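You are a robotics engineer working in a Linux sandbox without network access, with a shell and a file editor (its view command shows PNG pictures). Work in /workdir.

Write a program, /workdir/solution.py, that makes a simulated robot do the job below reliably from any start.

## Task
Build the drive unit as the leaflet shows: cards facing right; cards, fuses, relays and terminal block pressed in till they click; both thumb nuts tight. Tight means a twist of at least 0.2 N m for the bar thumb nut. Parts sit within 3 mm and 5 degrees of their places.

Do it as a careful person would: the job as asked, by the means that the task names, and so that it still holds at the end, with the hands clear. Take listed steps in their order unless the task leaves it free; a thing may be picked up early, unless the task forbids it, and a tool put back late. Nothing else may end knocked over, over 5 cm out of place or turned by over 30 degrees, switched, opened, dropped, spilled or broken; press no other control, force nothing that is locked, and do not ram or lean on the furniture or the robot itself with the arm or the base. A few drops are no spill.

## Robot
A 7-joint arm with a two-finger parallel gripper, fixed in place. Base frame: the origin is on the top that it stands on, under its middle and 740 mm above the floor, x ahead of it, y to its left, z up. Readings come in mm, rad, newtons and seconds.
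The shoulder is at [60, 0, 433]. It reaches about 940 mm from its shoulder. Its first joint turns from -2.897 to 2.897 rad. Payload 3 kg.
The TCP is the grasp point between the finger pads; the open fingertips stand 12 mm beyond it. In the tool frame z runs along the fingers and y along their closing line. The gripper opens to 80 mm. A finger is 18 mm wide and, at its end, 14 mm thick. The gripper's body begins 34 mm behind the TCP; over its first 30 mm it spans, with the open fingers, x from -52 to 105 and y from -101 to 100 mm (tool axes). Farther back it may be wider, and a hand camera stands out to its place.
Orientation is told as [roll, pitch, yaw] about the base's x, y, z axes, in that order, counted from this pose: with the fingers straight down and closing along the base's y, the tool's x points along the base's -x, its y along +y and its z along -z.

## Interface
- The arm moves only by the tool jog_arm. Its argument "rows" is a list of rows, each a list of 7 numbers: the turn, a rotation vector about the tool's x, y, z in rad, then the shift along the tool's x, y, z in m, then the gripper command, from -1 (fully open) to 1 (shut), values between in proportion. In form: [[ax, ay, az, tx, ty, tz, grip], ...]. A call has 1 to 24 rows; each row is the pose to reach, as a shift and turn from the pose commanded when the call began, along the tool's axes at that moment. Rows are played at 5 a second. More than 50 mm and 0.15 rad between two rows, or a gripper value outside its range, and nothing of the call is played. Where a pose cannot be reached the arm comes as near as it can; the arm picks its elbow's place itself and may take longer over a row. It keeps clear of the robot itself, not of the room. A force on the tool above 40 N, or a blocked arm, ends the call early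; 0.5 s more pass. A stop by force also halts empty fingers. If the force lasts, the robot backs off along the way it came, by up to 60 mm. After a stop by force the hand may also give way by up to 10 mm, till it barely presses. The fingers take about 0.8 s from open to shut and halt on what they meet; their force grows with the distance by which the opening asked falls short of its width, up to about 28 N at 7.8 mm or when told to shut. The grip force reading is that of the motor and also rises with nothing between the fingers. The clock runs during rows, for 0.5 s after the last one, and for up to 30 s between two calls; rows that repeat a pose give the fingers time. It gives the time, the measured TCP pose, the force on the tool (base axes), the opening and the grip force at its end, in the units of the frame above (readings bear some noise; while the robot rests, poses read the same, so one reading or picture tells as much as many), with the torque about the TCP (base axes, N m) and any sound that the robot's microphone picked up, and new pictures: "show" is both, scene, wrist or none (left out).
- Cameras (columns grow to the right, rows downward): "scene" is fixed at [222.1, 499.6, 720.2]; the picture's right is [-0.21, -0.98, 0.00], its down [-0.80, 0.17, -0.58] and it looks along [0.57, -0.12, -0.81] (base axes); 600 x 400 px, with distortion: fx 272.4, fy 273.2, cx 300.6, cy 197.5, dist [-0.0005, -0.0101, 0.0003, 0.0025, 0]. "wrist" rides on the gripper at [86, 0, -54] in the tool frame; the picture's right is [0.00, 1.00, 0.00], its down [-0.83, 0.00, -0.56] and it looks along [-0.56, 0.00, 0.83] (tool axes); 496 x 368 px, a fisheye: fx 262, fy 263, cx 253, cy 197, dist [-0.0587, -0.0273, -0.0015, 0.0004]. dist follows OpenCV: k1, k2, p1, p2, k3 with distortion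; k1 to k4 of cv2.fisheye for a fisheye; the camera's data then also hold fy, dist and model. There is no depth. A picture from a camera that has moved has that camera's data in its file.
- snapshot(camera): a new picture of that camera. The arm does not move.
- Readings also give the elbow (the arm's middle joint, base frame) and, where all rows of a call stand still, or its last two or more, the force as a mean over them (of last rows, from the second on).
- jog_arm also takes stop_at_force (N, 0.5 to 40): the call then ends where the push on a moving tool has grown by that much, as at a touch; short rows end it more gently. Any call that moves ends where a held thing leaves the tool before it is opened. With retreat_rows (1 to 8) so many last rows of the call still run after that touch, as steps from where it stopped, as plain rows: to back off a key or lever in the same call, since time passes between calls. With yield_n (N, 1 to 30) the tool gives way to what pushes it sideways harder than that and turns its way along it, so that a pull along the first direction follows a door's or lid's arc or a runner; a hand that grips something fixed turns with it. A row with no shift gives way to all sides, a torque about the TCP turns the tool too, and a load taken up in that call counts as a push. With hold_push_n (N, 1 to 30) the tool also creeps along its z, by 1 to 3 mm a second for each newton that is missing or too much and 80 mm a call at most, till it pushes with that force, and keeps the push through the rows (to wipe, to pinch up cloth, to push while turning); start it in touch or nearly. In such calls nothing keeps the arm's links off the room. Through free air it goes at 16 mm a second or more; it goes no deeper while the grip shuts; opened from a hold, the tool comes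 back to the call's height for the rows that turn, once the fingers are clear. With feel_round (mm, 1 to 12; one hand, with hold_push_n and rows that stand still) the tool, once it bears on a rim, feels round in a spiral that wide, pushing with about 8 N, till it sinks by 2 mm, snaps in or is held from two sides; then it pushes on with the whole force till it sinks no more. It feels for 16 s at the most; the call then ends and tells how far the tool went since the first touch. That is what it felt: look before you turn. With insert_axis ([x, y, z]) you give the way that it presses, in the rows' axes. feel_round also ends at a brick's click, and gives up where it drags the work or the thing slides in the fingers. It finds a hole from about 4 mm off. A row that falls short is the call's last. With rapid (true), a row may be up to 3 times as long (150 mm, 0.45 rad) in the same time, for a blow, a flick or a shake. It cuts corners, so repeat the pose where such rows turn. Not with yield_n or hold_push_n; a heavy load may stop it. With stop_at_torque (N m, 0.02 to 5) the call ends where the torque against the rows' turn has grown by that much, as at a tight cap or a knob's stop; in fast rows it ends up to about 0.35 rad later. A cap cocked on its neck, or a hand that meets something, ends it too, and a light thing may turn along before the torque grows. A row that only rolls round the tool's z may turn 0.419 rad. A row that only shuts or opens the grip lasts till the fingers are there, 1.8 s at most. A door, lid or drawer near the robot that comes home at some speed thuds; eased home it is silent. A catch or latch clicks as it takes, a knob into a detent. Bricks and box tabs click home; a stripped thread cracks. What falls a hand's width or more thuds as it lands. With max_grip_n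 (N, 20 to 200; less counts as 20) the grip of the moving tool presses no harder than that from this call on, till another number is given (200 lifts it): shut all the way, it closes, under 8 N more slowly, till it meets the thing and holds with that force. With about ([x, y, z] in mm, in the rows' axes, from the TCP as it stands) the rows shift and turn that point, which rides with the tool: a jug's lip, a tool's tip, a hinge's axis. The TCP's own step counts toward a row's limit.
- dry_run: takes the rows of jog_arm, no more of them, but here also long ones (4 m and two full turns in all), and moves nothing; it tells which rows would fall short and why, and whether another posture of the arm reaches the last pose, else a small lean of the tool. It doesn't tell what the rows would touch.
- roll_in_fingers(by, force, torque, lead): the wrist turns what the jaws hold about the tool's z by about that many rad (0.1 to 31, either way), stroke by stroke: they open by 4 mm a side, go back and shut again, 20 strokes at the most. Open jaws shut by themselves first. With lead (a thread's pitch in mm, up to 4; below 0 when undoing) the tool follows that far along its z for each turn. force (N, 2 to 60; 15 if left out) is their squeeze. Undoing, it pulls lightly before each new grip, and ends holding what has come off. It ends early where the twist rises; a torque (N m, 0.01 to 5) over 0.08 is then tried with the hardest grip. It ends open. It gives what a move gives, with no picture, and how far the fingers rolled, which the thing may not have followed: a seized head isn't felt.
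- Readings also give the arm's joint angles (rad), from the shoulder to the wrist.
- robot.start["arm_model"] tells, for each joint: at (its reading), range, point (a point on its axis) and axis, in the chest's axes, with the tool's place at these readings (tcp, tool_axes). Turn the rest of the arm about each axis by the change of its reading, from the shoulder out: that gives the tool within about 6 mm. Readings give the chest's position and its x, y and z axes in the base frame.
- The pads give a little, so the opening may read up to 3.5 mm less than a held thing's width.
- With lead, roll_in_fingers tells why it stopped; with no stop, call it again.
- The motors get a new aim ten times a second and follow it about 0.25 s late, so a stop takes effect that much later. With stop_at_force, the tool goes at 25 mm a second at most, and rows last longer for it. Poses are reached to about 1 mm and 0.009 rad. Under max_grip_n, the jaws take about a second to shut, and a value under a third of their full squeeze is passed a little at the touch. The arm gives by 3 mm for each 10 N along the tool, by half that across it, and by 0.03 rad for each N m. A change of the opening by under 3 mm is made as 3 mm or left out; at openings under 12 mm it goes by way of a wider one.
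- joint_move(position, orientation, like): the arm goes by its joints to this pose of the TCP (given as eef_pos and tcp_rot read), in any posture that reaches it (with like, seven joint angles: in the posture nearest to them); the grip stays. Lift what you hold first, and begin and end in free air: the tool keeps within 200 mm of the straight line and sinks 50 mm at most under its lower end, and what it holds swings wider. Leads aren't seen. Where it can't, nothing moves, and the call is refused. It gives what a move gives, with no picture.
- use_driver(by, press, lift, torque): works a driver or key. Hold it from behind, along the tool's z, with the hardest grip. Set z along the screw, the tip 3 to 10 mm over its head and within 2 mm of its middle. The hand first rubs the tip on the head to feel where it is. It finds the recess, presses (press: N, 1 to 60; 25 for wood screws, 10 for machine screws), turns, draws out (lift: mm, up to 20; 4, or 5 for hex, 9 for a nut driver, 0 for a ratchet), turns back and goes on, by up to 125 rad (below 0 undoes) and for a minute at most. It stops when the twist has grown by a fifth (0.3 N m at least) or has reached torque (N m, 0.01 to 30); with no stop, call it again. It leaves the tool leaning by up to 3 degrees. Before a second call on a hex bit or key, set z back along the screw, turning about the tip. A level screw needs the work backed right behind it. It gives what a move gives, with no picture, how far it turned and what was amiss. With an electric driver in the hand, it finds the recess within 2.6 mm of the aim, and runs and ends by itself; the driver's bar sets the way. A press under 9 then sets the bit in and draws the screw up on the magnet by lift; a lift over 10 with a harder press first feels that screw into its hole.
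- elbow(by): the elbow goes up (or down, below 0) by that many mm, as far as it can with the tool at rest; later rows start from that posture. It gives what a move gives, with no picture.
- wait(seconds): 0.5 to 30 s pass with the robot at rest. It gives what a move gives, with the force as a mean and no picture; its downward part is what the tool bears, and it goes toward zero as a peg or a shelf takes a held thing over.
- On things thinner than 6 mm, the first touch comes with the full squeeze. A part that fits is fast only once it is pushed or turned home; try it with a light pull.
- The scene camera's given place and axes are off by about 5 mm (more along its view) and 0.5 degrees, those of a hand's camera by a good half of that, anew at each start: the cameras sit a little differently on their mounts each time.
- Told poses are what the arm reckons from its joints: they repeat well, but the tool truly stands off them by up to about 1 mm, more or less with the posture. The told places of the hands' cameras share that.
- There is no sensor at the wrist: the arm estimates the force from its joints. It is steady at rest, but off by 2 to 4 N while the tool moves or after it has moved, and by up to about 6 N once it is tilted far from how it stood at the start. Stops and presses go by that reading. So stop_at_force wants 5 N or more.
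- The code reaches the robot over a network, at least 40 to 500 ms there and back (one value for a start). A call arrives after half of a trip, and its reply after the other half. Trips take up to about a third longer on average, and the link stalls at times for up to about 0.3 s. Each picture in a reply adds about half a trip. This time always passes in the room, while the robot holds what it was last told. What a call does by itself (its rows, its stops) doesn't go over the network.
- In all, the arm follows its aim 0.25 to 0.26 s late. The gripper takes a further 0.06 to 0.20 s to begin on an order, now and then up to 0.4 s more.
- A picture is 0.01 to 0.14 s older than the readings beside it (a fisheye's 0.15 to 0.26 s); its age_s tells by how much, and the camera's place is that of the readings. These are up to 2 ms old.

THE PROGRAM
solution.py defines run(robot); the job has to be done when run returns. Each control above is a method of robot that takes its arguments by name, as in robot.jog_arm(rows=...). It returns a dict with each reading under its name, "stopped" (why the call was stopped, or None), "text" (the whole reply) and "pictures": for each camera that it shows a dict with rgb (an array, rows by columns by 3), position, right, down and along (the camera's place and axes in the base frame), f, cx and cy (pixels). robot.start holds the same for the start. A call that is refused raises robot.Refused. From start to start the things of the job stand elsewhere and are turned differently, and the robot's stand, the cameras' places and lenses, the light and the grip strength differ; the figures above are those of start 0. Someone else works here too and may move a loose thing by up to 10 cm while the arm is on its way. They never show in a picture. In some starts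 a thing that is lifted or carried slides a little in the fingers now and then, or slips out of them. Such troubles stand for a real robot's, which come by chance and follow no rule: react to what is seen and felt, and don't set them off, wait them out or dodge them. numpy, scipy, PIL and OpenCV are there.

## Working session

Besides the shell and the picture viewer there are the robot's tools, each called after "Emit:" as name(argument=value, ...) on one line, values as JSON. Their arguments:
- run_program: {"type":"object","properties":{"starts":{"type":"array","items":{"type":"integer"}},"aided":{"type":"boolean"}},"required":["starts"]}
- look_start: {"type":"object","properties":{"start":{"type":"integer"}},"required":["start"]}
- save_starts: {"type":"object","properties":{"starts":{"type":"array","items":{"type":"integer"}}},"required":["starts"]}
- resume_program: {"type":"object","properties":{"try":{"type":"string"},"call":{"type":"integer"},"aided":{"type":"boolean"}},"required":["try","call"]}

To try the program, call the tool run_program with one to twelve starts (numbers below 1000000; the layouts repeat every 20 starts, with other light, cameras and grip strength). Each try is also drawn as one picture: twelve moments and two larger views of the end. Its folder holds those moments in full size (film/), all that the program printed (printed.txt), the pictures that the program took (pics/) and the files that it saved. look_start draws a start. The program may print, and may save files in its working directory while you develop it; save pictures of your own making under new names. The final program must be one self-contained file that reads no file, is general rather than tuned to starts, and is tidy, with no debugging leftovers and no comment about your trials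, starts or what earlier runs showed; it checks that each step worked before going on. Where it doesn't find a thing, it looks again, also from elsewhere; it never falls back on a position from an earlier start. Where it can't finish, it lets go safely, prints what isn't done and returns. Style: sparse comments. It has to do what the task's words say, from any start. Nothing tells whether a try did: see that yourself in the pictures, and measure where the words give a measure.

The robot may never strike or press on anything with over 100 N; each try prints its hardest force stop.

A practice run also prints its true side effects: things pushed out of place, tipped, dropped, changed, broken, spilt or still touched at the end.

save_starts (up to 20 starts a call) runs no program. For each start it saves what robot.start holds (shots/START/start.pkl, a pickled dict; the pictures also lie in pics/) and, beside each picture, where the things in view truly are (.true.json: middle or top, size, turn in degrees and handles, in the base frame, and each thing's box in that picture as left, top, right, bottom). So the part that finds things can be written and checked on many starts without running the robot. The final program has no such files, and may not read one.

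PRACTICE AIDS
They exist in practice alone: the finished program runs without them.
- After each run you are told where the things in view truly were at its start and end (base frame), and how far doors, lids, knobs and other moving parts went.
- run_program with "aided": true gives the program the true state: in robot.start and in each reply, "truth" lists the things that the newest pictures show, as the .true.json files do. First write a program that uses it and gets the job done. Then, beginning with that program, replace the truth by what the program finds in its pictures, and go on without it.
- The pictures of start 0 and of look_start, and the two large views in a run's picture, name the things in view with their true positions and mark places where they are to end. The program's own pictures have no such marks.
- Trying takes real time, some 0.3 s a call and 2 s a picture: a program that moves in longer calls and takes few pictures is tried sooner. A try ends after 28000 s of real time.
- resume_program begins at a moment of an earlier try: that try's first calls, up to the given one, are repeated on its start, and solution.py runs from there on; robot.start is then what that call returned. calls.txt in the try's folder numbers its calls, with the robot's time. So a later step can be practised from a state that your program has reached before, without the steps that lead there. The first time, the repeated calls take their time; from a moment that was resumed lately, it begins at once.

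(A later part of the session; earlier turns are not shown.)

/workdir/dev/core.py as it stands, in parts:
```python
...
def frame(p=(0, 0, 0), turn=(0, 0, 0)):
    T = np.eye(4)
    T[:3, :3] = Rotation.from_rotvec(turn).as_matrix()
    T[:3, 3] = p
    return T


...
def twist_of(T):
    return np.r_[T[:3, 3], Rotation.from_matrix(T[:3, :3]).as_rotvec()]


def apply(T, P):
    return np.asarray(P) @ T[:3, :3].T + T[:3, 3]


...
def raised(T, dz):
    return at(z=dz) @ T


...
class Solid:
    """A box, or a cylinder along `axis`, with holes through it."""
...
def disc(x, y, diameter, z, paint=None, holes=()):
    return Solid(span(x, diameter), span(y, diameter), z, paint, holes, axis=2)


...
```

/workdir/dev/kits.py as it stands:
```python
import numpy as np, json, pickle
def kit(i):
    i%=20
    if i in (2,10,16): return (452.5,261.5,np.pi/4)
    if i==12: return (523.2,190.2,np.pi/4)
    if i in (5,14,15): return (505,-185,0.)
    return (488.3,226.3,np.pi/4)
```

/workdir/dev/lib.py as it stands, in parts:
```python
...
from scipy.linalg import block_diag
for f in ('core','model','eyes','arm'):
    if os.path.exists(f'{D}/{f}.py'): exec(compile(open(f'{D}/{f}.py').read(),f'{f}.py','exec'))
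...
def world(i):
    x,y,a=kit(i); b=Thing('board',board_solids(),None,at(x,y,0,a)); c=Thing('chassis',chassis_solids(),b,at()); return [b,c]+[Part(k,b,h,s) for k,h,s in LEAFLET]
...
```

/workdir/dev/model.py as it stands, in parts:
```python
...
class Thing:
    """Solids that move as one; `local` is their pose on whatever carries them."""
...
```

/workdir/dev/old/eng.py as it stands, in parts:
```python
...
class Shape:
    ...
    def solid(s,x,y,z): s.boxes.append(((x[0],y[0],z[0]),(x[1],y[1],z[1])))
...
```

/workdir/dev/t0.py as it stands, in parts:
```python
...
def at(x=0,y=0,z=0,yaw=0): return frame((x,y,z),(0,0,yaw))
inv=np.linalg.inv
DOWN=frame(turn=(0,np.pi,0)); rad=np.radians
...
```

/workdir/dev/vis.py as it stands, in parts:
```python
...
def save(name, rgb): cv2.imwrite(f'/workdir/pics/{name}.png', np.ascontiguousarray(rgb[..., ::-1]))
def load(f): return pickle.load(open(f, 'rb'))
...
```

```bash
cd /workdir/dev; cat > arm.py <<'E'


# ---------------------------------------------------------------- the arm

class Trouble(Exception):
    """A step did not go as planned; looking and trying again may mend it."""


class Arm:
    def __init__(self, robot):
        self.robot, self.reply = robot, robot.start
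        self.opening = self.reply['grip_width']
        self.clicked = False
        model = self.reply['arm_model']
        chest = np.array(self.reply['chest position'])
        self.zero = np.array(model['at'])
        self.low, self.high = np.array(model['range']).T
        self.low[3] = max(self.low[3], .6)  # short of the stretched elbow
        self.axes = np.array(model['axis']) / np.linalg.norm(model['axis'], axis=1, keepdims=True)
        self.pivots = model['point'] + chest
        self.tool = frame(model['tcp'] + chest, Rotation.from_matrix(np.transpose(model['tool_axes'])).as_rotvec())

    @property
    def pose(self):
        return frame(self.reply['eef_pos'], Rotation.from_euler('xyz', self.reply['tcp_rot']).as_rotvec()) @ DOWN

    @property
    def push(self):
        return self.reply['ft_force'][2]

    @property
    def width(self):
        return self.reply['grip_width']

    def call(self, control, **arguments):
        self.reply = getattr(self.robot, control)(**arguments)
        self.clicked |= 'snap' in self.reply['text'] or 'click' in self.reply['text']
        stopped = self.reply['stopped'] or ''
        if 'left the tool' in stopped:
            raise Trouble('the part slipped out of the fingers')
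        if 'passed its limit' in stopped or 'blocked' in stopped:
            raise Trouble('the hand met something')
        return self.reply

    def forward(self, joints):
        """Tool poses and Jacobians (lengths in units of 300 mm) for rows of joint angles."""
        T, axes, pivots = np.tile(np.eye(4), (len(joints), 1, 1)), [], []
        for axis, pivot, angles in zip(self.axes, self.pivots, (joints - self.zero).T):
            axes.append(T[:, :3, :3] @ axis)
            pivots.append(T[:, :3, :3] @ pivot + T[:, :3, 3])
            turn = np.tile(np.eye(4), (len(joints), 1, 1))
            turn[:, :3, :3] = Rotation.from_rotvec(np.outer(angles, axis)).as_matrix()
            turn[:, :3, 3] = pivot - turn[:, :3, :3] @ pivot
            T = T @ turn
        T = T @ self.tool
        return T, np.concatenate([np.cross(axes, T[:, :3, 3] - pivots) / 300, axes], 2).transpose(1, 2, 0)

    def posture(self, *goals):
        """Easy joint angles for the last goal, come by through the others, and how near they get to a limit."""
        random = np.random.default_rng(0)
        joints = random.uniform((-1, 0, -.3, 1.5, -2.8, -.3, -3.5), (1, .8, .3, 2.9, 2.8, .8, 2), (40, 7))
        joints[:, 0] += np.arctan2(goals[0][1, 3], goals[0][0, 3])
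        joints[0] = self.reply['joint angles']
        margin = np.full(len(joints), .3)
        for goal in goals:
            for k in range(36):
                T, J = self.forward(joints)
                miss = np.c_[(goal[:3, 3] - T[:, :3, 3]) / 300,
                             Rotation.from_matrix(goal[:3, :3] @ T[:, :3, :3].transpose(0, 2, 1)).as_rotvec()]
                ease = np.exp((self.low - joints) / .1) - np.exp((joints - self.high) / .1)
                ease = (.4 * ease - joints * (0, 0, .15, 0, .02, 0, 0))[..., None] * (k < 30)
                Jt = J.transpose(0, 2, 1)
                step = (ease + Jt @ np.linalg.solve(J @ Jt + 1e-3 * np.eye(6), miss[..., None] - J @ ease))[..., 0]
                step /= np.maximum(1, abs(step).max(1, keepdims=True) / .4)
                joints = np.clip(joints + step, self.low, self.high)
            margin = np.minimum(margin, np.minimum(joints - self.low, self.high - joints).min(1))
            margin[(np.linalg.norm(miss, axis=1) > .004) | (joints[:, 1] < -.6)] = -1
        best = np.argmin(abs(joints[:, 2]) + .3 * abs(joints[:, 4]) - 10 * margin
                         + .1 * abs(joints - self.reply['joint angles']).max(1))
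        return joints[best], margin[best]

    def rows(self, goal, step=np.inf, turn=np.inf):
        twist = twist_of(inv(self.pose) @ goal)
        count = int(max(np.linalg.norm(twist[:3]) / step, np.linalg.norm(twist[3:]) / turn)) + 1
        row = np.r_[twist[3:], twist[:3] / 1000] / count
        return [[*(row * (k + 1)).tolist(), 1 - self.opening / 40] for k in range(count)]

    def reaches(self, goal, in_any_posture=False):
        text = self.robot.dry_run(rows=self.rows(goal))['text']
        return 'every row is in reach' in text or in_any_posture and 'another posture' in text

    def line(self, goal, step=30, **options):
        """Goes straight to the goal; False if a touch ended the move first."""
        while True:
            rows = self.rows(goal, step, .13)
            reply = self.call('jog_arm', rows=rows[:24], **options)
            if 'out of reach' in reply['text']:
                raise Trouble('a pose was out of reach')
            if reply['stopped'] or len(rows) <= 24:
                return not reply['stopped']

    def rise(self, height):
        if self.pose[2, 3] < height - 8:
            self.line(raised(self.pose, height - self.pose[2, 3]))

    def travel(self, goal, height):
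        """Goes up to `height` and across till it stands over the goal, in a posture that can go down to it."""
        self.rise(height)
        over = raised(goal, max(height - goal[2, 3], 0))
        end, margin = self.posture(goal, over)
        if margin < 0:
            raise Trouble('no posture reaches the place')
        start, begin = self.pose, np.array(self.reply['joint angles'])
        count = int(abs(end - begin).max() / .9) + 1
        for share in np.arange(1, count + 1) / count:
            like = begin + (end - begin) * share
            way = self.forward(like[None])[0][0]
            pointing = start[:3, 2] + (over[:3, 2] - start[:3, 2]) * share
            upright = Rotation.align_vectors([pointing], [way[:3, 2]])[0] * Rotation.from_matrix(way[:3, :3])
            way = over if share == 1 else frame(start[:3, 3] + (over[:3, 3] - start[:3, 3]) * share, upright.as_rotvec())
            try:
                self.call('joint_move', position=way[:3, 3].tolist(), like=like.tolist(),
                          orientation=Rotation.from_matrix((way @ inv(DOWN))[:3, :3]).as_euler('xyz').tolist())
            except self.robot.Refused:
                if share == 1:
                    self.line(over)

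    def jaws(self, opening):
        self.opening = float(np.clip(opening, 0, 80))
        self.call('jog_arm', rows=[[0, 0, 0, 0, 0, 0, 1 - self.opening / 40]])
E
cat > plan.py <<'E'


# ---------------------------------------------------------------- room for the hand

class Relief:
    """The heights of things seen from above, in cells of 1 mm along the kit board's axes."""
    GAPS = (1, 2, 4, 7, 11)

    def __init__(self, board, things):
        self.to_cells = at(560, 380) @ inv(board.pose)
        heights = np.zeros((800, 1120), np.float32)
        shapes = [apply(self.to_cells @ thing.pose, solid.hull) for thing in things for solid in thing.solids]
        for points in sorted(shapes, key=lambda points: points[:, 2].max()):
            outline = cv2.convexHull(np.rint(points[:, :2] * 8).astype(np.int32))
            cv2.fillConvexPoly(heights, outline, float(points[:, 2].max()), shift=3)
        self.heights = heights

    @functools.cached_property
    def widened(self):
        return [cv2.dilate(self.heights, cv2.getStructuringElement(cv2.MORPH_ELLIPSE, (2 * gap - 1,) * 2))
                for gap in self.GAPS]

    def cells(self, points):
        x, y, z = np.moveaxis(apply(self.to_cells, points), -1, 0)
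        return (np.clip(y + .5, 0, 799).astype(int), np.clip(x + .5, 0, 1119).astype(int)), z

    def room(self, tool, opening):
        """The gap that the hand keeps when it comes down to this pose; negative if it hits something."""
        points = hand_points(round(opening))
        cells, z = self.cells(apply(tool, points))
        tips = points[:, 2] > -6
        if (z[tips] < self.widened[0][cells][tips] + .5).any():
            return -1
        clear = [gap for gap, heights in zip(self.GAPS, self.widened) if (tips | (z > heights[cells] + gap)).all()]
        return max(clear, default=-1)


def shell(x, y, z):
    """Points all over a box that may taper: x and y hold its bounds at the two ends in z."""
    sizes = [np.ptp(x), np.ptp(y), np.ptp(z)]
    unit = np.stack(np.meshgrid(*(np.linspace(0, 1, int(size / 4) + 2) for size in sizes)), -1).reshape(-1, 3)
    a, b, c = unit[((unit == 0) | (unit == 1)).any(1)].T
    blend = lambda ends, share: ends[0] + (ends[1] - ends[0]) * share
    return np.c_[blend([blend(end, a) for end in x], c), blend([blend(end, b) for end in y], c), blend(z, c)]


@functools.lru_cache(None)
def hand_points(opening):
    half = opening / 2
    finger = np.vstack([shell([(-9, 9), (-10.5, 10.5)], [(half, half + 14), (half, half + 27)], (12, -20)),
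                        shell([(-10.5, 10.5)] * 2, [(half, half + 27)] * 2, (-20, -34))])
    return np.vstack([finger, finger * (1, -1, 1),
                      shell([(-18, 18), (-24, 24)], [(-101, 101)] * 2, (-34, -62)),
                      shell([(-24, 24), (-32, 32)], [(-101, 101)] * 2, (-62, -100)),
                      shell([(-52, -24)] * 2, [(-17, 17)] * 2, (-44, -80)),
                      shell([(72, 105)] * 2, [(-24, 24)] * 2, (-47, -80)),
                      shell([(24, 72)] * 2, [(-14, 14)] * 2, (-66, -80)),
                      shell([(-45, 45)] * 2, [(-45, 45)] * 2, (-100, -200))])


@dataclass(eq=False)
class Grasp:
    pose: np.ndarray
    width: float
    cost: float


@functools.lru_cache(None)
def grasps(kind):
    """Ways to hold a part, as tool poses in its frame."""
    pitches = [side * pitch for pitch in (5, 10, 15, 22, 30, 40, 50, 62, 75, 90) for side in SIDES] + [0]
    rolls = (0, -8, 8, -14, 14) if kind is FUSE else (0,)
    found = []
    for (rank, (yaw, width)), back, pitch, roll in itertools.product(enumerate(kind.jaws), (0, 180), pitches, rolls):
        turn = Rotation.from_euler('ZXY', (yaw + back, roll, pitch), degrees=True).as_rotvec()
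        pose = frame((0, 0, kind.grip), turn) @ DOWN @ at(z=kind.bite - 12)
        points = apply(pose, hand_points(width + 6))
        if not any(((points > solid.lo - 1) & (points < solid.hi + 1)).all(1).any() for solid in kind.solids if solid.axis is None):
            found.append(Grasp(pose, width, (abs(pitch) + abs(roll)) / 12 + rank * (len(kind.jaws) == 2)))
    return found
E
cat > q3.py <<'E'
from lib import *
class R: pass
for i in (2,0,5,12):
    rb=R(); rb.start=load(f'../shots/{i}/start.pkl'); arm=Arm(rb); T=world(i); b,c=T[:2]
    zone=Thing('z',[Solid((-270,270),(158+.3*z,420),(0,z+20)) for z in range(0,260,20)],b,at()); col=Thing('c',[disc(60,0,130,(0,500))],None,at())
    for p in T[2:]:
        t=time.time(); rel=Relief(b,[x for x in T if x is not p]+[zone,col]); goal=c.pose@p.seat; opts=[]
        for g in grasps(p.kind):
            a,d=p.pose@g.pose,goal@g.pose
            if max(a[2,2],d[2,2])>-.4: continue
            r=min(rel.room(a,g.width+10),rel.room(d,g.width+4))
            if r>0: opts.append((g.cost+6/r,r,g))
        opts.sort(key=lambda o:o[0]); H=125+p.kind.grip+8; res=None
        for n,(cost,r,g) in enumerate(opts[:40]):
            m=[arm.posture(G,raised(G,H-G[2,3])) for G in (p.pose@g.pose,goal@g.pose)]
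            if min(m[0][1],m[1][1])>.12: res=(n,r,g.width,Rotation.from_matrix((g.pose@inv(DOWN))[:3,:3]).as_euler('ZXY',degrees=True).round(),round(m[0][1],2),round(m[1][1],2),m[0][0][[2,4]],m[1][0][[2,4]]); break
        print(i,p.name[:6],len(opts),*(res or ['NONE']),round(time.time()-t,1))
        p.pose=goal
E
sed -i "s/('core','model','eyes','arm')/('core','model','eyes','arm','plan','job')/" lib.py; export OMP_NUM_THREADS=1; python q3.py
```

```text
2 fuse 5 0 2 10 [-0.  8.  5.] 0.3 0.3 [0.   0.13] [-0.01  0.28] 0.3
2 fuse 10 0 2 10 [ 0.  8. -0.] 0.3 0.3 [0.03 0.13] [0.  0.4] 0.2
2 relay 23 0 7 22 [90.  0.  0.] 0.3 0.3 [-0.  0.] [-0.01  0.01] 0.2
2 relay 9 0 7 22 [90.  0.  0.] 0.3 0.3 [0. 0.] [ 0. -0.] 0.1
2 termin 14 0 7 14 [-0.  0.  0.] 0.3 0.3 [ 0. -0.] [-0.  0.] 0.2
2 capaci 19 0 7 30 [60.  0.  0.] 0.3 0.3 [ 0. -0.] [-0.01  0.01] 0.3
2 fan 11 NONE 0.7
2 proces 8 1 11 40 [-180.    0.   -5.] 0.12 0.26 [-1.57 -2.74] [ 0.   -0.04] 0.2
2 axis c 17 16 4 40 [-0.  0. 40.] 0.21 0.3 [ 0.   -0.08] [ 0.  -0.1] 1.0
2 axis c 21 0 11 40 [-0.  0.  0.] 0.13 0.3 [-1.32 -2.73] [ 0. -0.] 0.1
2 axis c 21 4 7 40 [-0.  0. -5.] 0.13 0.3 [-0.91 -2.71] [-0.    0.06] 0.3
2 axis c 19 9 7 40 [180.   0.  10.] 0.14 0.3 [ 1.45 -1.96] [0.12 0.04] 0.5
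2 axis c 23 4 7 40 [-0.  0. -5.] 0.13 0.3 [-0.86 -2.58] [-0.    0.04] 0.3
2 clamp  0 NONE 0.1
2 thumb  142 36 11 25 [ -0.   0. -10.] 0.3 0.3 [0.   0.04] [-0.01  1.84] 2.0
2 thumb  144 12 11 25 [-0.  0. -5.] 0.24 0.3 [-0.    0.01] [0.   0.05] 0.8
0 fuse 5 0 2 10 [-0.  8.  5.] 0.3 0.3 [-0.    0.12] [0.  0.2] 0.2
0 fuse 10 2 2 10 [ 0.  8. -5.] 0.28 0.3 [0.04 0.16] [0.   0.57] 0.3
0 relay 23 0 7 22 [90.  0.  0.] 0.3 0.3 [-0.  0.] [-0.  0.] 0.1
0 relay 9 0 7 22 [90.  0.  0.] 0.3 0.3 [-0.  0.] [-0.  0.] 0.1
0 termin 14 0 7 14 [-0.  0.  0.] 0.3 0.3 [-0.  0.] [-0.  0.] 0.1
0 capaci 19 0 7 30 [60.  0.  0.] 0.3 0.3 [ 0. -0.] [-0.01  0.01] 0.3
0 fan 11 NONE 0.6
0 proces 17 NONE 0.9
0 axis c 21 0 11 40 [-0.  0.  0.] 0.14 0.3 [-1.43 -2.48] [0. 0.] 0.1
0 axis c 21 0 11 40 [-0.  0.  0.] 0.14 0.3 [0.87 2.7 ] [-0.  0.] 0.1
0 axis c 21 4 7 40 [-0.  0. -5.] 0.15 0.3 [-0.67 -2.71] [0.01 0.08] 0.3
0 axis c 19 10 7 40 [ -0.   0. -15.] 0.18 0.3 [ 0.09 -2.26] [0.03 0.55] 0.6
0 axis c 23 2 11 40 [-0.  0.  5.] 0.14 0.3 [-0.01 -0.19] [-0.   -0.04] 0.2
0 clamp  0 NONE 0.0
0 thumb  142 36 11 25 [ -0.   0. -10.] 0.15 0.3 [0.01 0.05] [ 0.01 -1.65] 2.1
0 thumb  144 12 11 25 [-0.  0. -5.] 0.13 0.3 [0.   0.02] [0.   0.07] 0.9
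5 fuse 5 0 2 10 [-0.  8.  5.] 0.3 0.3 [0.  0.1] [-0.02  0.17] 0.2
5 fuse 10 2 2 10 [ 0.  8. -5.] 0.28 0.3 [0.04 0.16] [0.   0.53] 0.3
5 relay 23 0 7 22 [90.  0.  0.] 0.3 0.3 [ 0. -0.] [-0.  0.] 0.1
5 relay 9 0 7 22 [90.  0.  0.] 0.3 0.3 [ 0. -0.] [-0.  0.] 0.1
5 termin 14 0 7 14 [-0.  0.  0.] 0.3 0.3 [-0.  0.] [-0.  0.] 0.1
5 capaci 19 0 7 30 [60.  0.  0.] 0.3 0.3 [ 0. -0.] [-0.01  0.01] 0.3
5 fan 11 NONE 0.6
5 proces 20 0 11 40 [-0.  0.  0.] 0.16 0.24 [-1.7  -2.64] [ 0. -0.] 0.1
5 axis c 21 0 11 40 [-0.  0.  0.] 0.15 0.3 [-1.29 -2.63] [ 0. -0.] 0.1
5 axis c 21 7 7 40 [ -0.   0. -10.] 0.21 0.3 [-0.27 -2.65] [0.01 0.41] 0.4
5 axis c 21 3 11 40 [-180.    0.   -5.] 0.17 0.23 [-1.54  1.22] [ 0.13 -0.12] 0.2
5 axis c 19 9 7 40 [180.   0.  10.] 0.14 0.18 [-0.35 -2.73] [ 0.39 -0.1 ] 0.5
5 axis c 23 0 11 40 [-0.  0.  0.] 0.14 0.3 [-0.   -0.09] [-0.  0.] 0.1
5 clamp  0 NONE 0.0
5 thumb  142 36 11 25 [ -0.   0. -10.] 0.24 0.3 [0.01 0.06] [0.   1.56] 2.0
5 thumb  144 12 11 25 [-0.  0. -5.] 0.28 0.3 [0.   0.03] [0.01 0.09] 0.8
12 fuse 5 0 2 10 [-0.  8.  5.] 0.3 0.3 [-0.   0.1] [0.03 0.12] 0.2
12 fuse 10 6 2 10 [ -0.   8. -10.] 0.21 0.3 [0.06 0.2 ] [-0.    0.76] 0.5
12 relay 23 0 7 22 [90.  0.  0.] 0.3 0.3 [ 0. -0.] [ 0. -0.] 0.1
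12 relay 9 0 7 22 [90.  0.  0.] 0.3 0.3 [ 0. -0.] [ 0. -0.] 0.1
12 termin 14 0 7 14 [-0.  0.  0.] 0.3 0.3 [-0.  0.] [ 0. -0.] 0.1
12 capaci 19 0 7 30 [60.  0.  0.] 0.3 0.3 [ 0.01 -0.01] [-0.01  0.  ] 0.3
12 fan 11 NONE 0.6
12 proces 22 0 11 40 [-0.  0.  0.] 0.16 0.3 [-1.46 -2.7 ] [ 0. -0.] 0.1
12 axis c 21 8 7 40 [ -0.   0. -10.] 0.13 0.3 [-0.22 -2.73] [-0.01  0.44] 0.5
12 axis c 21 3 11 40 [-180.    0.   -5.] 0.14 0.2 [-1.54  1.3 ] [ 0.12 -0.12] 0.2
12 axis c 21 2 11 40 [-0.  0.  5.] 0.13 0.3 [ 0.01 -0.25] [-0.   -0.06] 0.2
12 axis c 19 4 7 40 [-0.  0. -5.] 0.12 0.3 [-0.93 -2.56] [0.01 0.08] 0.3
12 axis c 23 0 11 40 [-0.  0.  0.] 0.19 0.3 [ 0.   -0.08] [ 0. -0.] 0.1
12 clamp  0 NONE 0.0
12 thumb  142 NONE 2.2
12 thumb  144 36 11 25 [ -0.   0. -10.] 0.22 0.3 [0.01 0.05] [0.01 0.28] 2.1
```

```bash
cd /workdir/dev; python -c "
from vis import *
ims=[cv2.resize(load(f'../shots/{i}/start.pkl')['pictures']['scene']['rgb'],None,fx=1.6,fy=1.6) for i in (11,7)]
save('a',np.hstack(ims))
"
```

```text
(no output)
```

View /workdir/pics/a.png

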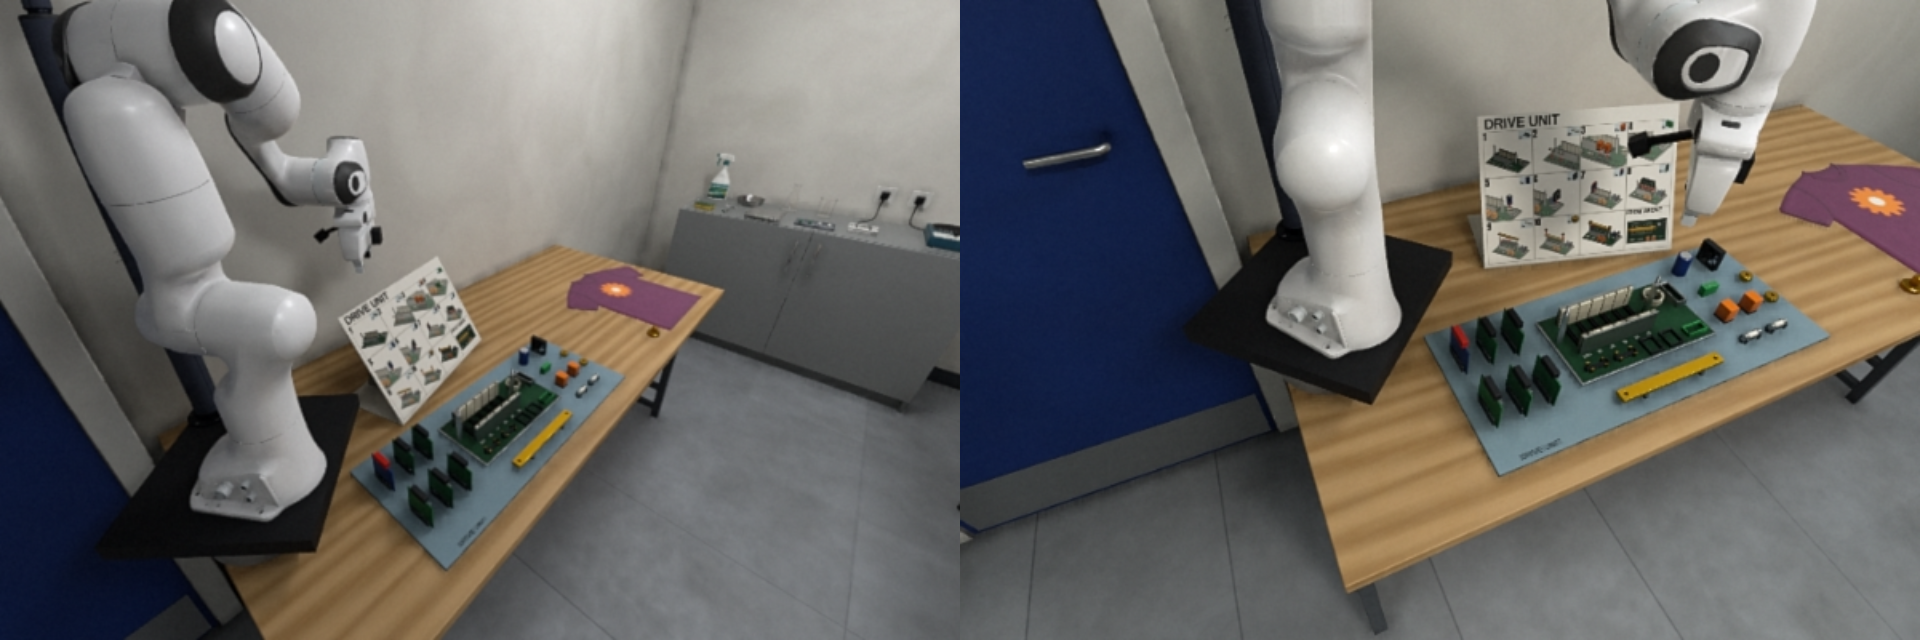

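```bash
cd /workdir/dev && ls -la && cat core.py
```

```text
total 136
drwxr-xr-x 3 agent agent  4096 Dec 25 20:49 .
drwxr-xr-x 7 agent agent  4096 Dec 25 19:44 ..
-rw-r--r-- 1 agent agent  6623 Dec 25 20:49 arm.py
-rw-r--r-- 1 agent agent  1587 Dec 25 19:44 base.py
-rw-r--r-- 1 agent agent  1185 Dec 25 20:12 cf.py
-rw-r--r-- 1 agent agent  2319 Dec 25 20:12 ch2.py
-rw-r--r-- 1 agent agent  2924 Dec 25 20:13 ch5_0.pkl
-rw-r--r-- 1 agent agent 12675 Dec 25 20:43 core.py
-rw-r--r-- 1 agent agent  9129 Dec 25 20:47 eyes.py
-rw-r--r-- 1 agent agent  2122 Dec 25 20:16 ik.py
-rw-r--r-- 1 agent agent   227 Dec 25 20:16 kits.py
-rw-r--r-- 1 agent agent  1452 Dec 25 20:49 lib.py
-rw-r--r-- 1 agent agent  5072 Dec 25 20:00 mfit.py
-rw-r--r-- 1 agent agent  6002 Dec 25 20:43 model.py
drwxr-xr-x 2 agent agent  4096 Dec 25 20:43 old
-rw-r--r-- 1 agent agent  2974 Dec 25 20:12 p2.pkl
-rw-r--r-- 1 agent agent  2136 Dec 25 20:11 pf.py
-rw-r--r-- 1 agent agent  3942 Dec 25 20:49 plan.py
-rw-r--r-- 1 agent agent  1367 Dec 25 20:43 q1.py
-rw-r--r-- 1 agent agent   609 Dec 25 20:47 q2.py
-rw-r--r-- 1 agent agent  1172 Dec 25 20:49 q3.py
-rw-r--r-- 1 agent agent  2135 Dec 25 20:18 t0.py
-rw-r--r-- 1 agent agent  1323 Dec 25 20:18 t1.py
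-rw-r--r-- 1 agent agent  3195 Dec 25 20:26 t2.py
-rw-r--r-- 1 agent agent  1112 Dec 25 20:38 t3.py
-rw-r--r-- 1 agent agent  2649 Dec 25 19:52 vis.py
import functools
import itertools
from dataclasses import dataclass

import cv2
import numpy as np
from scipy import sparse
from scipy.sparse.linalg import splu
from scipy.spatial.transform import Rotation


# ---------------------------------------------------------------- geometry (mm, rad)

def frame(p=(0, 0, 0), turn=(0, 0, 0)):
    T = np.eye(4)
    T[:3, :3] = Rotation.from_rotvec(turn).as_matrix()
    T[:3, 3] = p
    return T


def at(x=0, y=0, z=0, yaw=0):
    return frame((x, y, z), (0, 0, yaw))


def moved(twist):
    return frame(twist[:3], twist[3:])


def twist_of(T):
    return np.r_[T[:3, 3], Rotation.from_matrix(T[:3, :3]).as_rotvec()]


def apply(T, P):
    return np.asarray(P) @ T[:3, :3].T + T[:3, 3]


def adjoint(T):
    """Carries a twist in the frame T over to the frame that T is given in."""
    R = T[:3, :3]
    return np.block([[R, np.cross(np.eye(3), T[:3, 3]) @ R], [0 * R, R]])


def raised(T, dz):
    return at(z=dz) @ T


inv = np.linalg.inv
DOWN = frame(turn=(0, np.pi, 0))


class Solid:
    """A box, or a cylinder along `axis`, with holes through it."""

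    def __init__(self, x, y, z, paint=None, holes=(), axis=None):
        self.lo, self.hi = np.array([x, y, z], np.float32).T
        self.axis, self.holes, self.paint = axis, holes, paint
        ticks = [np.linspace(a, b, 2 + int((b - a) / 25)) for a, b in zip(self.lo, self.hi)]
        self.hull = np.stack(np.meshgrid(*ticks), -1).reshape(-1, 3)

    def crossing(self, eye, ray):
        """Distances at which rays enter and leave, and the faces there."""
        spans = []
        for k in range(3) if self.axis is None else [self.axis]:
            a, b = (self.lo[k] - eye[k]) / ray[k], (self.hi[k] - eye[k]) / ray[k]
            spans.append((np.minimum(a, b), np.maximum(a, b)))
        if self.axis is not None:
            i, j = (k for k in range(3) if k != self.axis)
            off, radius = eye - (self.lo + self.hi) / 2, (self.hi[i] - self.lo[i]) / 2
            a, b = ray[i] ** 2 + ray[j] ** 2, off[i] * ray[i] + off[j] * ray[j]
            root = b * b - a * (off[i] ** 2 + off[j] ** 2 - radius ** 2)
            root = np.sign(root) * np.sqrt(abs(root))
            spans.append(((-b - root) / a, (root - b) / a))
        enter = functools.reduce(np.maximum, (s[0] for s in spans))
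        leave = functools.reduce(np.minimum, (s[1] for s in spans))
        face_in = sum((s[0] == enter) * np.int16(k) for k, s in enumerate(spans) if k)
        face_out = sum((s[1] == leave) * np.int16(k) for k, s in enumerate(spans) if k)
        return enter, leave, face_in, face_out

    def hit(self, eye, ray):
        enter, leave, face, _ = self.crossing(eye, ray)
        for hole in self.holes:
            start, end, _, wall = hole.crossing(eye, ray)
            inside = (start <= enter + .01) & (enter < end)
            enter, face = np.where(inside, end + .01, enter), np.where(inside, wall + 3, face)
        return np.where((enter < leave) & (enter > 0), enter, np.inf), face


def span(middle, size):
    return middle - size / 2, middle + size / 2


def block(x, y, sx, sy, z, paint=None, holes=()):
    return Solid(span(x, sx), span(y, sy), z, paint, holes)


def disc(x, y, diameter, z, paint=None, holes=()):
    return Solid(span(x, diameter), span(y, diameter), z, paint, holes, axis=2)


def pocket(x, y, sx, sy, wall, z, paint):
    return block(x, y, sx + 2 * wall, sy + 2 * wall, z, paint, [block(x, y, sx, sy, z)])


# ---------------------------------------------------------------- cameras

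class Lens:
    def __init__(self, picture):
        self.f = np.array([picture['f'], picture.get('fy', picture['f'])])
        self.c = np.array([picture['cx'], picture['cy']])
        self.k = np.r_[picture.get('dist', ()), np.zeros(5)]
        self.fisheye = picture.get('model') == 'fisheye'
        self.shape = picture['rgb'].shape[:2]

    def bend(self, angle):
        s, k = angle * angle, self.k
        return 1 + s * (k[0] + s * (k[1] + s * (k[2] + s * k[3])))

    def project(self, P):
        xy, z, k = P[..., :2], P[..., 2:], self.k
        r = np.linalg.norm(xy, axis=-1, keepdims=True) + 1e-9
        if self.fisheye:
            angle = np.arctan2(r, z)
            flat = xy / r * angle * self.bend(np.minimum(angle, 1.3))
        else:
            xy = xy / np.maximum(z, r / 2.5)
            s = (xy * xy).sum(-1, keepdims=True)
            flat = xy * (1 + s * (k[0] + s * (k[1] + s * k[4])) + 2 * xy @ k[[3, 2], None]) + s * k[[3, 2]]
        return flat * self.f + self.c

    def rays(self, uv):
        flat = (uv - self.c) / self.f
        r = np.linalg.norm(flat, axis=-1, keepdims=True) + 1e-9
        angle = r
        for _ in range(12):
            angle = r / self.bend(np.minimum(angle, 1.3))
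        return np.concatenate([flat / r * np.sin(angle), np.cos(angle)], -1)

    @functools.lru_cache(None)
    def grid(self, scale):
        """Four rays for each pixel of the picture shrunk by `scale`, on a turned grid."""
        v, u = np.mgrid[:self.shape[0] // scale * 2, :self.shape[1] // scale * 2]
        uv = np.stack([u + v % 2 / 2 - .25, v - u % 2 / 2 + .25], -1)
        rays = self.rays((uv + .5) * scale / 2 - .5)
        return np.ascontiguousarray(np.moveaxis(rays, -1, 0), np.float32)


def render(lens, bodies, scale, window):
    """Range and face number along each ray; bodies are (solids, pose in the camera's frame)."""
    rays = lens.grid(scale)[:, window[1] * 2:window[3] * 2, window[0] * 2:window[2] * 2]
    depth = np.full(rays.shape[1:], 1e4, np.float32)
    label = np.zeros(rays.shape[1:], np.int32)
    number = 0
    for solids, pose in bodies:
        eye, back = inv(pose)[:3, 3].astype(np.float32), pose[:3, :3].T.astype(np.float32)
        for solid in solids:
            number += 1
            uv = (lens.project(apply(pose, solid.hull)) / scale - window[:2]) * 2
            u0, v0 = np.maximum(uv.min(0) - 6, 0).astype(int)
            u1, v1 = np.minimum(uv.max(0) + 8, depth.shape[::-1]).astype(int)
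            if u1 <= u0 or v1 <= v0:
                continue
            part = np.s_[v0:v1, u0:u1]
            with np.errstate(all='ignore'):
                far, face = solid.hit(eye, np.tensordot(back, rays[:, v0:v1, u0:u1], 1))
            nearer = far < depth[part]
            np.copyto(depth[part], far, where=nearer)
            np.copyto(label[part], face + 8 * number, where=nearer)
    return depth, label, rays


def compare(lens, rgb, bodies, motion, scale=1, window=None, blur=1.):
    """Normal equations of a step that makes the bodies' faces explain the picture better.

    Each face takes whatever smooth colour fits best, so only the outlines count.
    motion(points, solid numbers) tells how points move with each unknown.
    """
    height, width = (n // scale for n in lens.shape)
    window = np.clip((0, 0, *lens.shape[::-1]) if window is None else window, 0, lens.shape[::-1] * 2)
    window = (window // scale).astype(int)
    image = cv2.GaussianBlur(rgb.astype(np.float32), (0, 0), .55 * scale)
    image = cv2.resize(image[:height * scale, :width * scale], (width, height), interpolation=cv2.INTER_AREA)
    image = image[window[1]:window[3], window[0]:window[2]]
    depth, label, rays = render(lens, bodies, scale, window)
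    shape = image.shape[:2]

    paints = [None] + [solid.paint for solids, _ in bodies for solid in solids]
    masked = np.array([paint == 'mask' for paint in paints])[label // 8]
    masked |= rays[2] < np.cos(1.02)
    masked = cv2.dilate(masked.astype(np.uint8), np.ones((9, 9), np.uint8), borderValue=1) > 0

    edges = []
    for axis in (0, 1):
        v, u = np.nonzero(np.diff(label, axis=1 - axis))
        first, second = (v, u), (v + axis, u + 1 - axis)
        gap = depth[first] - depth[second]
        front = np.where(abs(gap) < 1.5 * scale, label[first] > label[second], gap < 0)
        v, u = np.where(front, first, second)
        edges.append(np.c_[(first[1] + second[1]) / 4 - .25, (first[0] + second[0]) / 4 - .25,
                           np.full(len(v), axis), label[first], label[second], label[v, u] // 8 - 1,
                           (rays[:, v, u] * depth[v, u]).T][~masked[v, u]])
    edges = np.vstack(edges)
    flow = motion(edges[:, 6:], edges[:, 5].astype(int))
    live = flow.any((1, 2))
    edges, flow = edges[live], flow[live]
    unknowns = flow.shape[2]
    if len(edges) < 12:
        return np.zeros((unknowns, unknowns)), np.zeros(unknowns)
    points, along = edges[:, 6:], edges[:, 2].astype(int)
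    here = lens.project(points)
    slope = np.stack([(lens.project(points + e * .01) - here)[np.arange(len(here)), along] for e in np.eye(3)], 1)
    flow = np.einsum('ni,nik->nk', slope / .01 / scale, flow)

    near = np.zeros(shape, np.uint8)
    near[np.rint(edges[:, 1]).astype(int), np.rint(edges[:, 0]).astype(int)] = 1
    near = cv2.dilate(near, cv2.getStructuringElement(cv2.MORPH_ELLIPSE, (7, 7)))
    v, u = np.nonzero(near & ~masked[::2, ::2])
    count = len(v)
    row = np.full(shape, -1)
    row[v, u] = np.arange(count)

    taps = np.arange(-4, 6)
    bell = np.exp(-.5 * ((taps - .5) / 2 / blur) ** 2)
    bell = np.outer(bell, bell).ravel() / bell.sum() ** 2
    faces, dense = np.unique(label, return_inverse=True)
    dense = np.pad(dense.reshape(label.shape), 5, 'edge').astype(np.int32)
    offsets = (taps[:, None] * dense.shape[1] + taps).ravel()
    seen = dense.ravel()[((2 * v + 5) * dense.shape[1] + 2 * u + 5)[:, None] + offsets]
    cover = sparse.csr_matrix((np.tile(bell, count), seen.ravel(), np.arange(count + 1) * len(bell)))
    cover = (cover @ sparse.identity(cover.shape[1], format='csr')).tocoo()

    def basis(face, u, v):
        """Columns and weights of a face's colour: a constant plus a coarse bilinear field."""
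        u, v = np.maximum(u, 0) / 14, np.maximum(v, 0) / 14
        keys, weights = [face * 4096 + 4095], [np.ones(len(face))]
        for i, j in ((0, 0), (0, 1), (1, 0), (1, 1)):
            keys.append(face * 4096 + (u.astype(int) + i) * 64 + v.astype(int) + j)
            weights.append(abs(1 - i - u % 1) * abs(1 - j - v % 1))
        return np.array(keys), np.array(weights)

    keys, weights = basis(cover.col.astype(int), u[cover.row], v[cover.row])
    columns, column = np.unique(keys, return_inverse=True)
    A = sparse.csr_matrix(((weights * cover.data).ravel(), (np.tile(cover.row, 5), column.ravel())))
    ridge = sparse.diags(np.where(columns % 4096 == 4095, .01, .3))
    colours = image[v, u].astype(float)
    colours -= colours.mean(0)
    trust = np.ones(count)
    for _ in range(2):
        At = A.T.multiply(trust).tocsr()
        solver = splu((At @ A + ridge).tocsc(), 'MMD_AT_PLUS_A', 0, options={'SymmetricMode': True})
        paint = solver.solve(At @ colours)
        misfit = colours - A @ paint
        local = np.zeros(shape, np.float32)
        local[v, u] = (misfit ** 2).mean(1)
        local = (cv2.blur(local, (5, 5)) / (cv2.blur((row >= 0).astype(np.float32), (5, 5)) + 1e-6))[v, u]
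        usual = np.median(local) + 4
        used, trust = trust, 2 * usual / (usual + local)

    def colour_of(side):
        keys, weights = basis(np.searchsorted(faces, side), edges[:, 0], edges[:, 1])
        found = np.minimum(np.searchsorted(columns, keys), len(columns) - 1)
        return np.einsum('kn,knc->nc', weights * (columns[found] == keys), paint[found])

    contrast = np.clip(colour_of(edges[:, 3]) - colour_of(edges[:, 4]), -255, 255)
    du, dv = (a.ravel() for a in np.mgrid[-2:3, -2:3])
    pu, pv = np.rint(edges[:, :1]).astype(int) + du, np.rint(edges[:, 1:2]).astype(int) + dv
    rows = np.pad(row, 3, constant_values=-1)[pv + 3, pu + 3]
    weight = np.exp(-((pu - edges[:, :1]) ** 2 + (pv - edges[:, 1:2]) ** 2) / 2 / blur ** 2) / (4 * np.pi * blur ** 2)
    spread = sparse.csc_matrix(((weight * (rows >= 0)).ravel(), np.maximum(rows, 0).ravel(),
                                np.arange(len(edges) + 1) * 25), (count, len(edges)))
    H, g = 0, 0
    for channel in range(3):
        J = spread @ (flow * contrast[:, channel, None])
        J -= A @ solver.solve(At @ J)
        H = H + J.T @ (J * used[:, None])
        g = g + J.T @ (misfit[:, channel] * used)
    compare.last = (u + window[0], v + window[1], misfit, usual, edges[:, :2] + window[:2])
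    return H / usual / 60, g / usual / 60


def rigid(pose, points):
    """How points (camera frame) of a body move with the twist of the body in its own frame."""
    R = pose[:3, :3]
    arm = points - pose[:3, 3]
    return np.concatenate([np.broadcast_to(R, (len(points), 3, 3)),
                           np.stack([np.cross(R[:, k], arm) for k in range(3)], 2)], 2)
```

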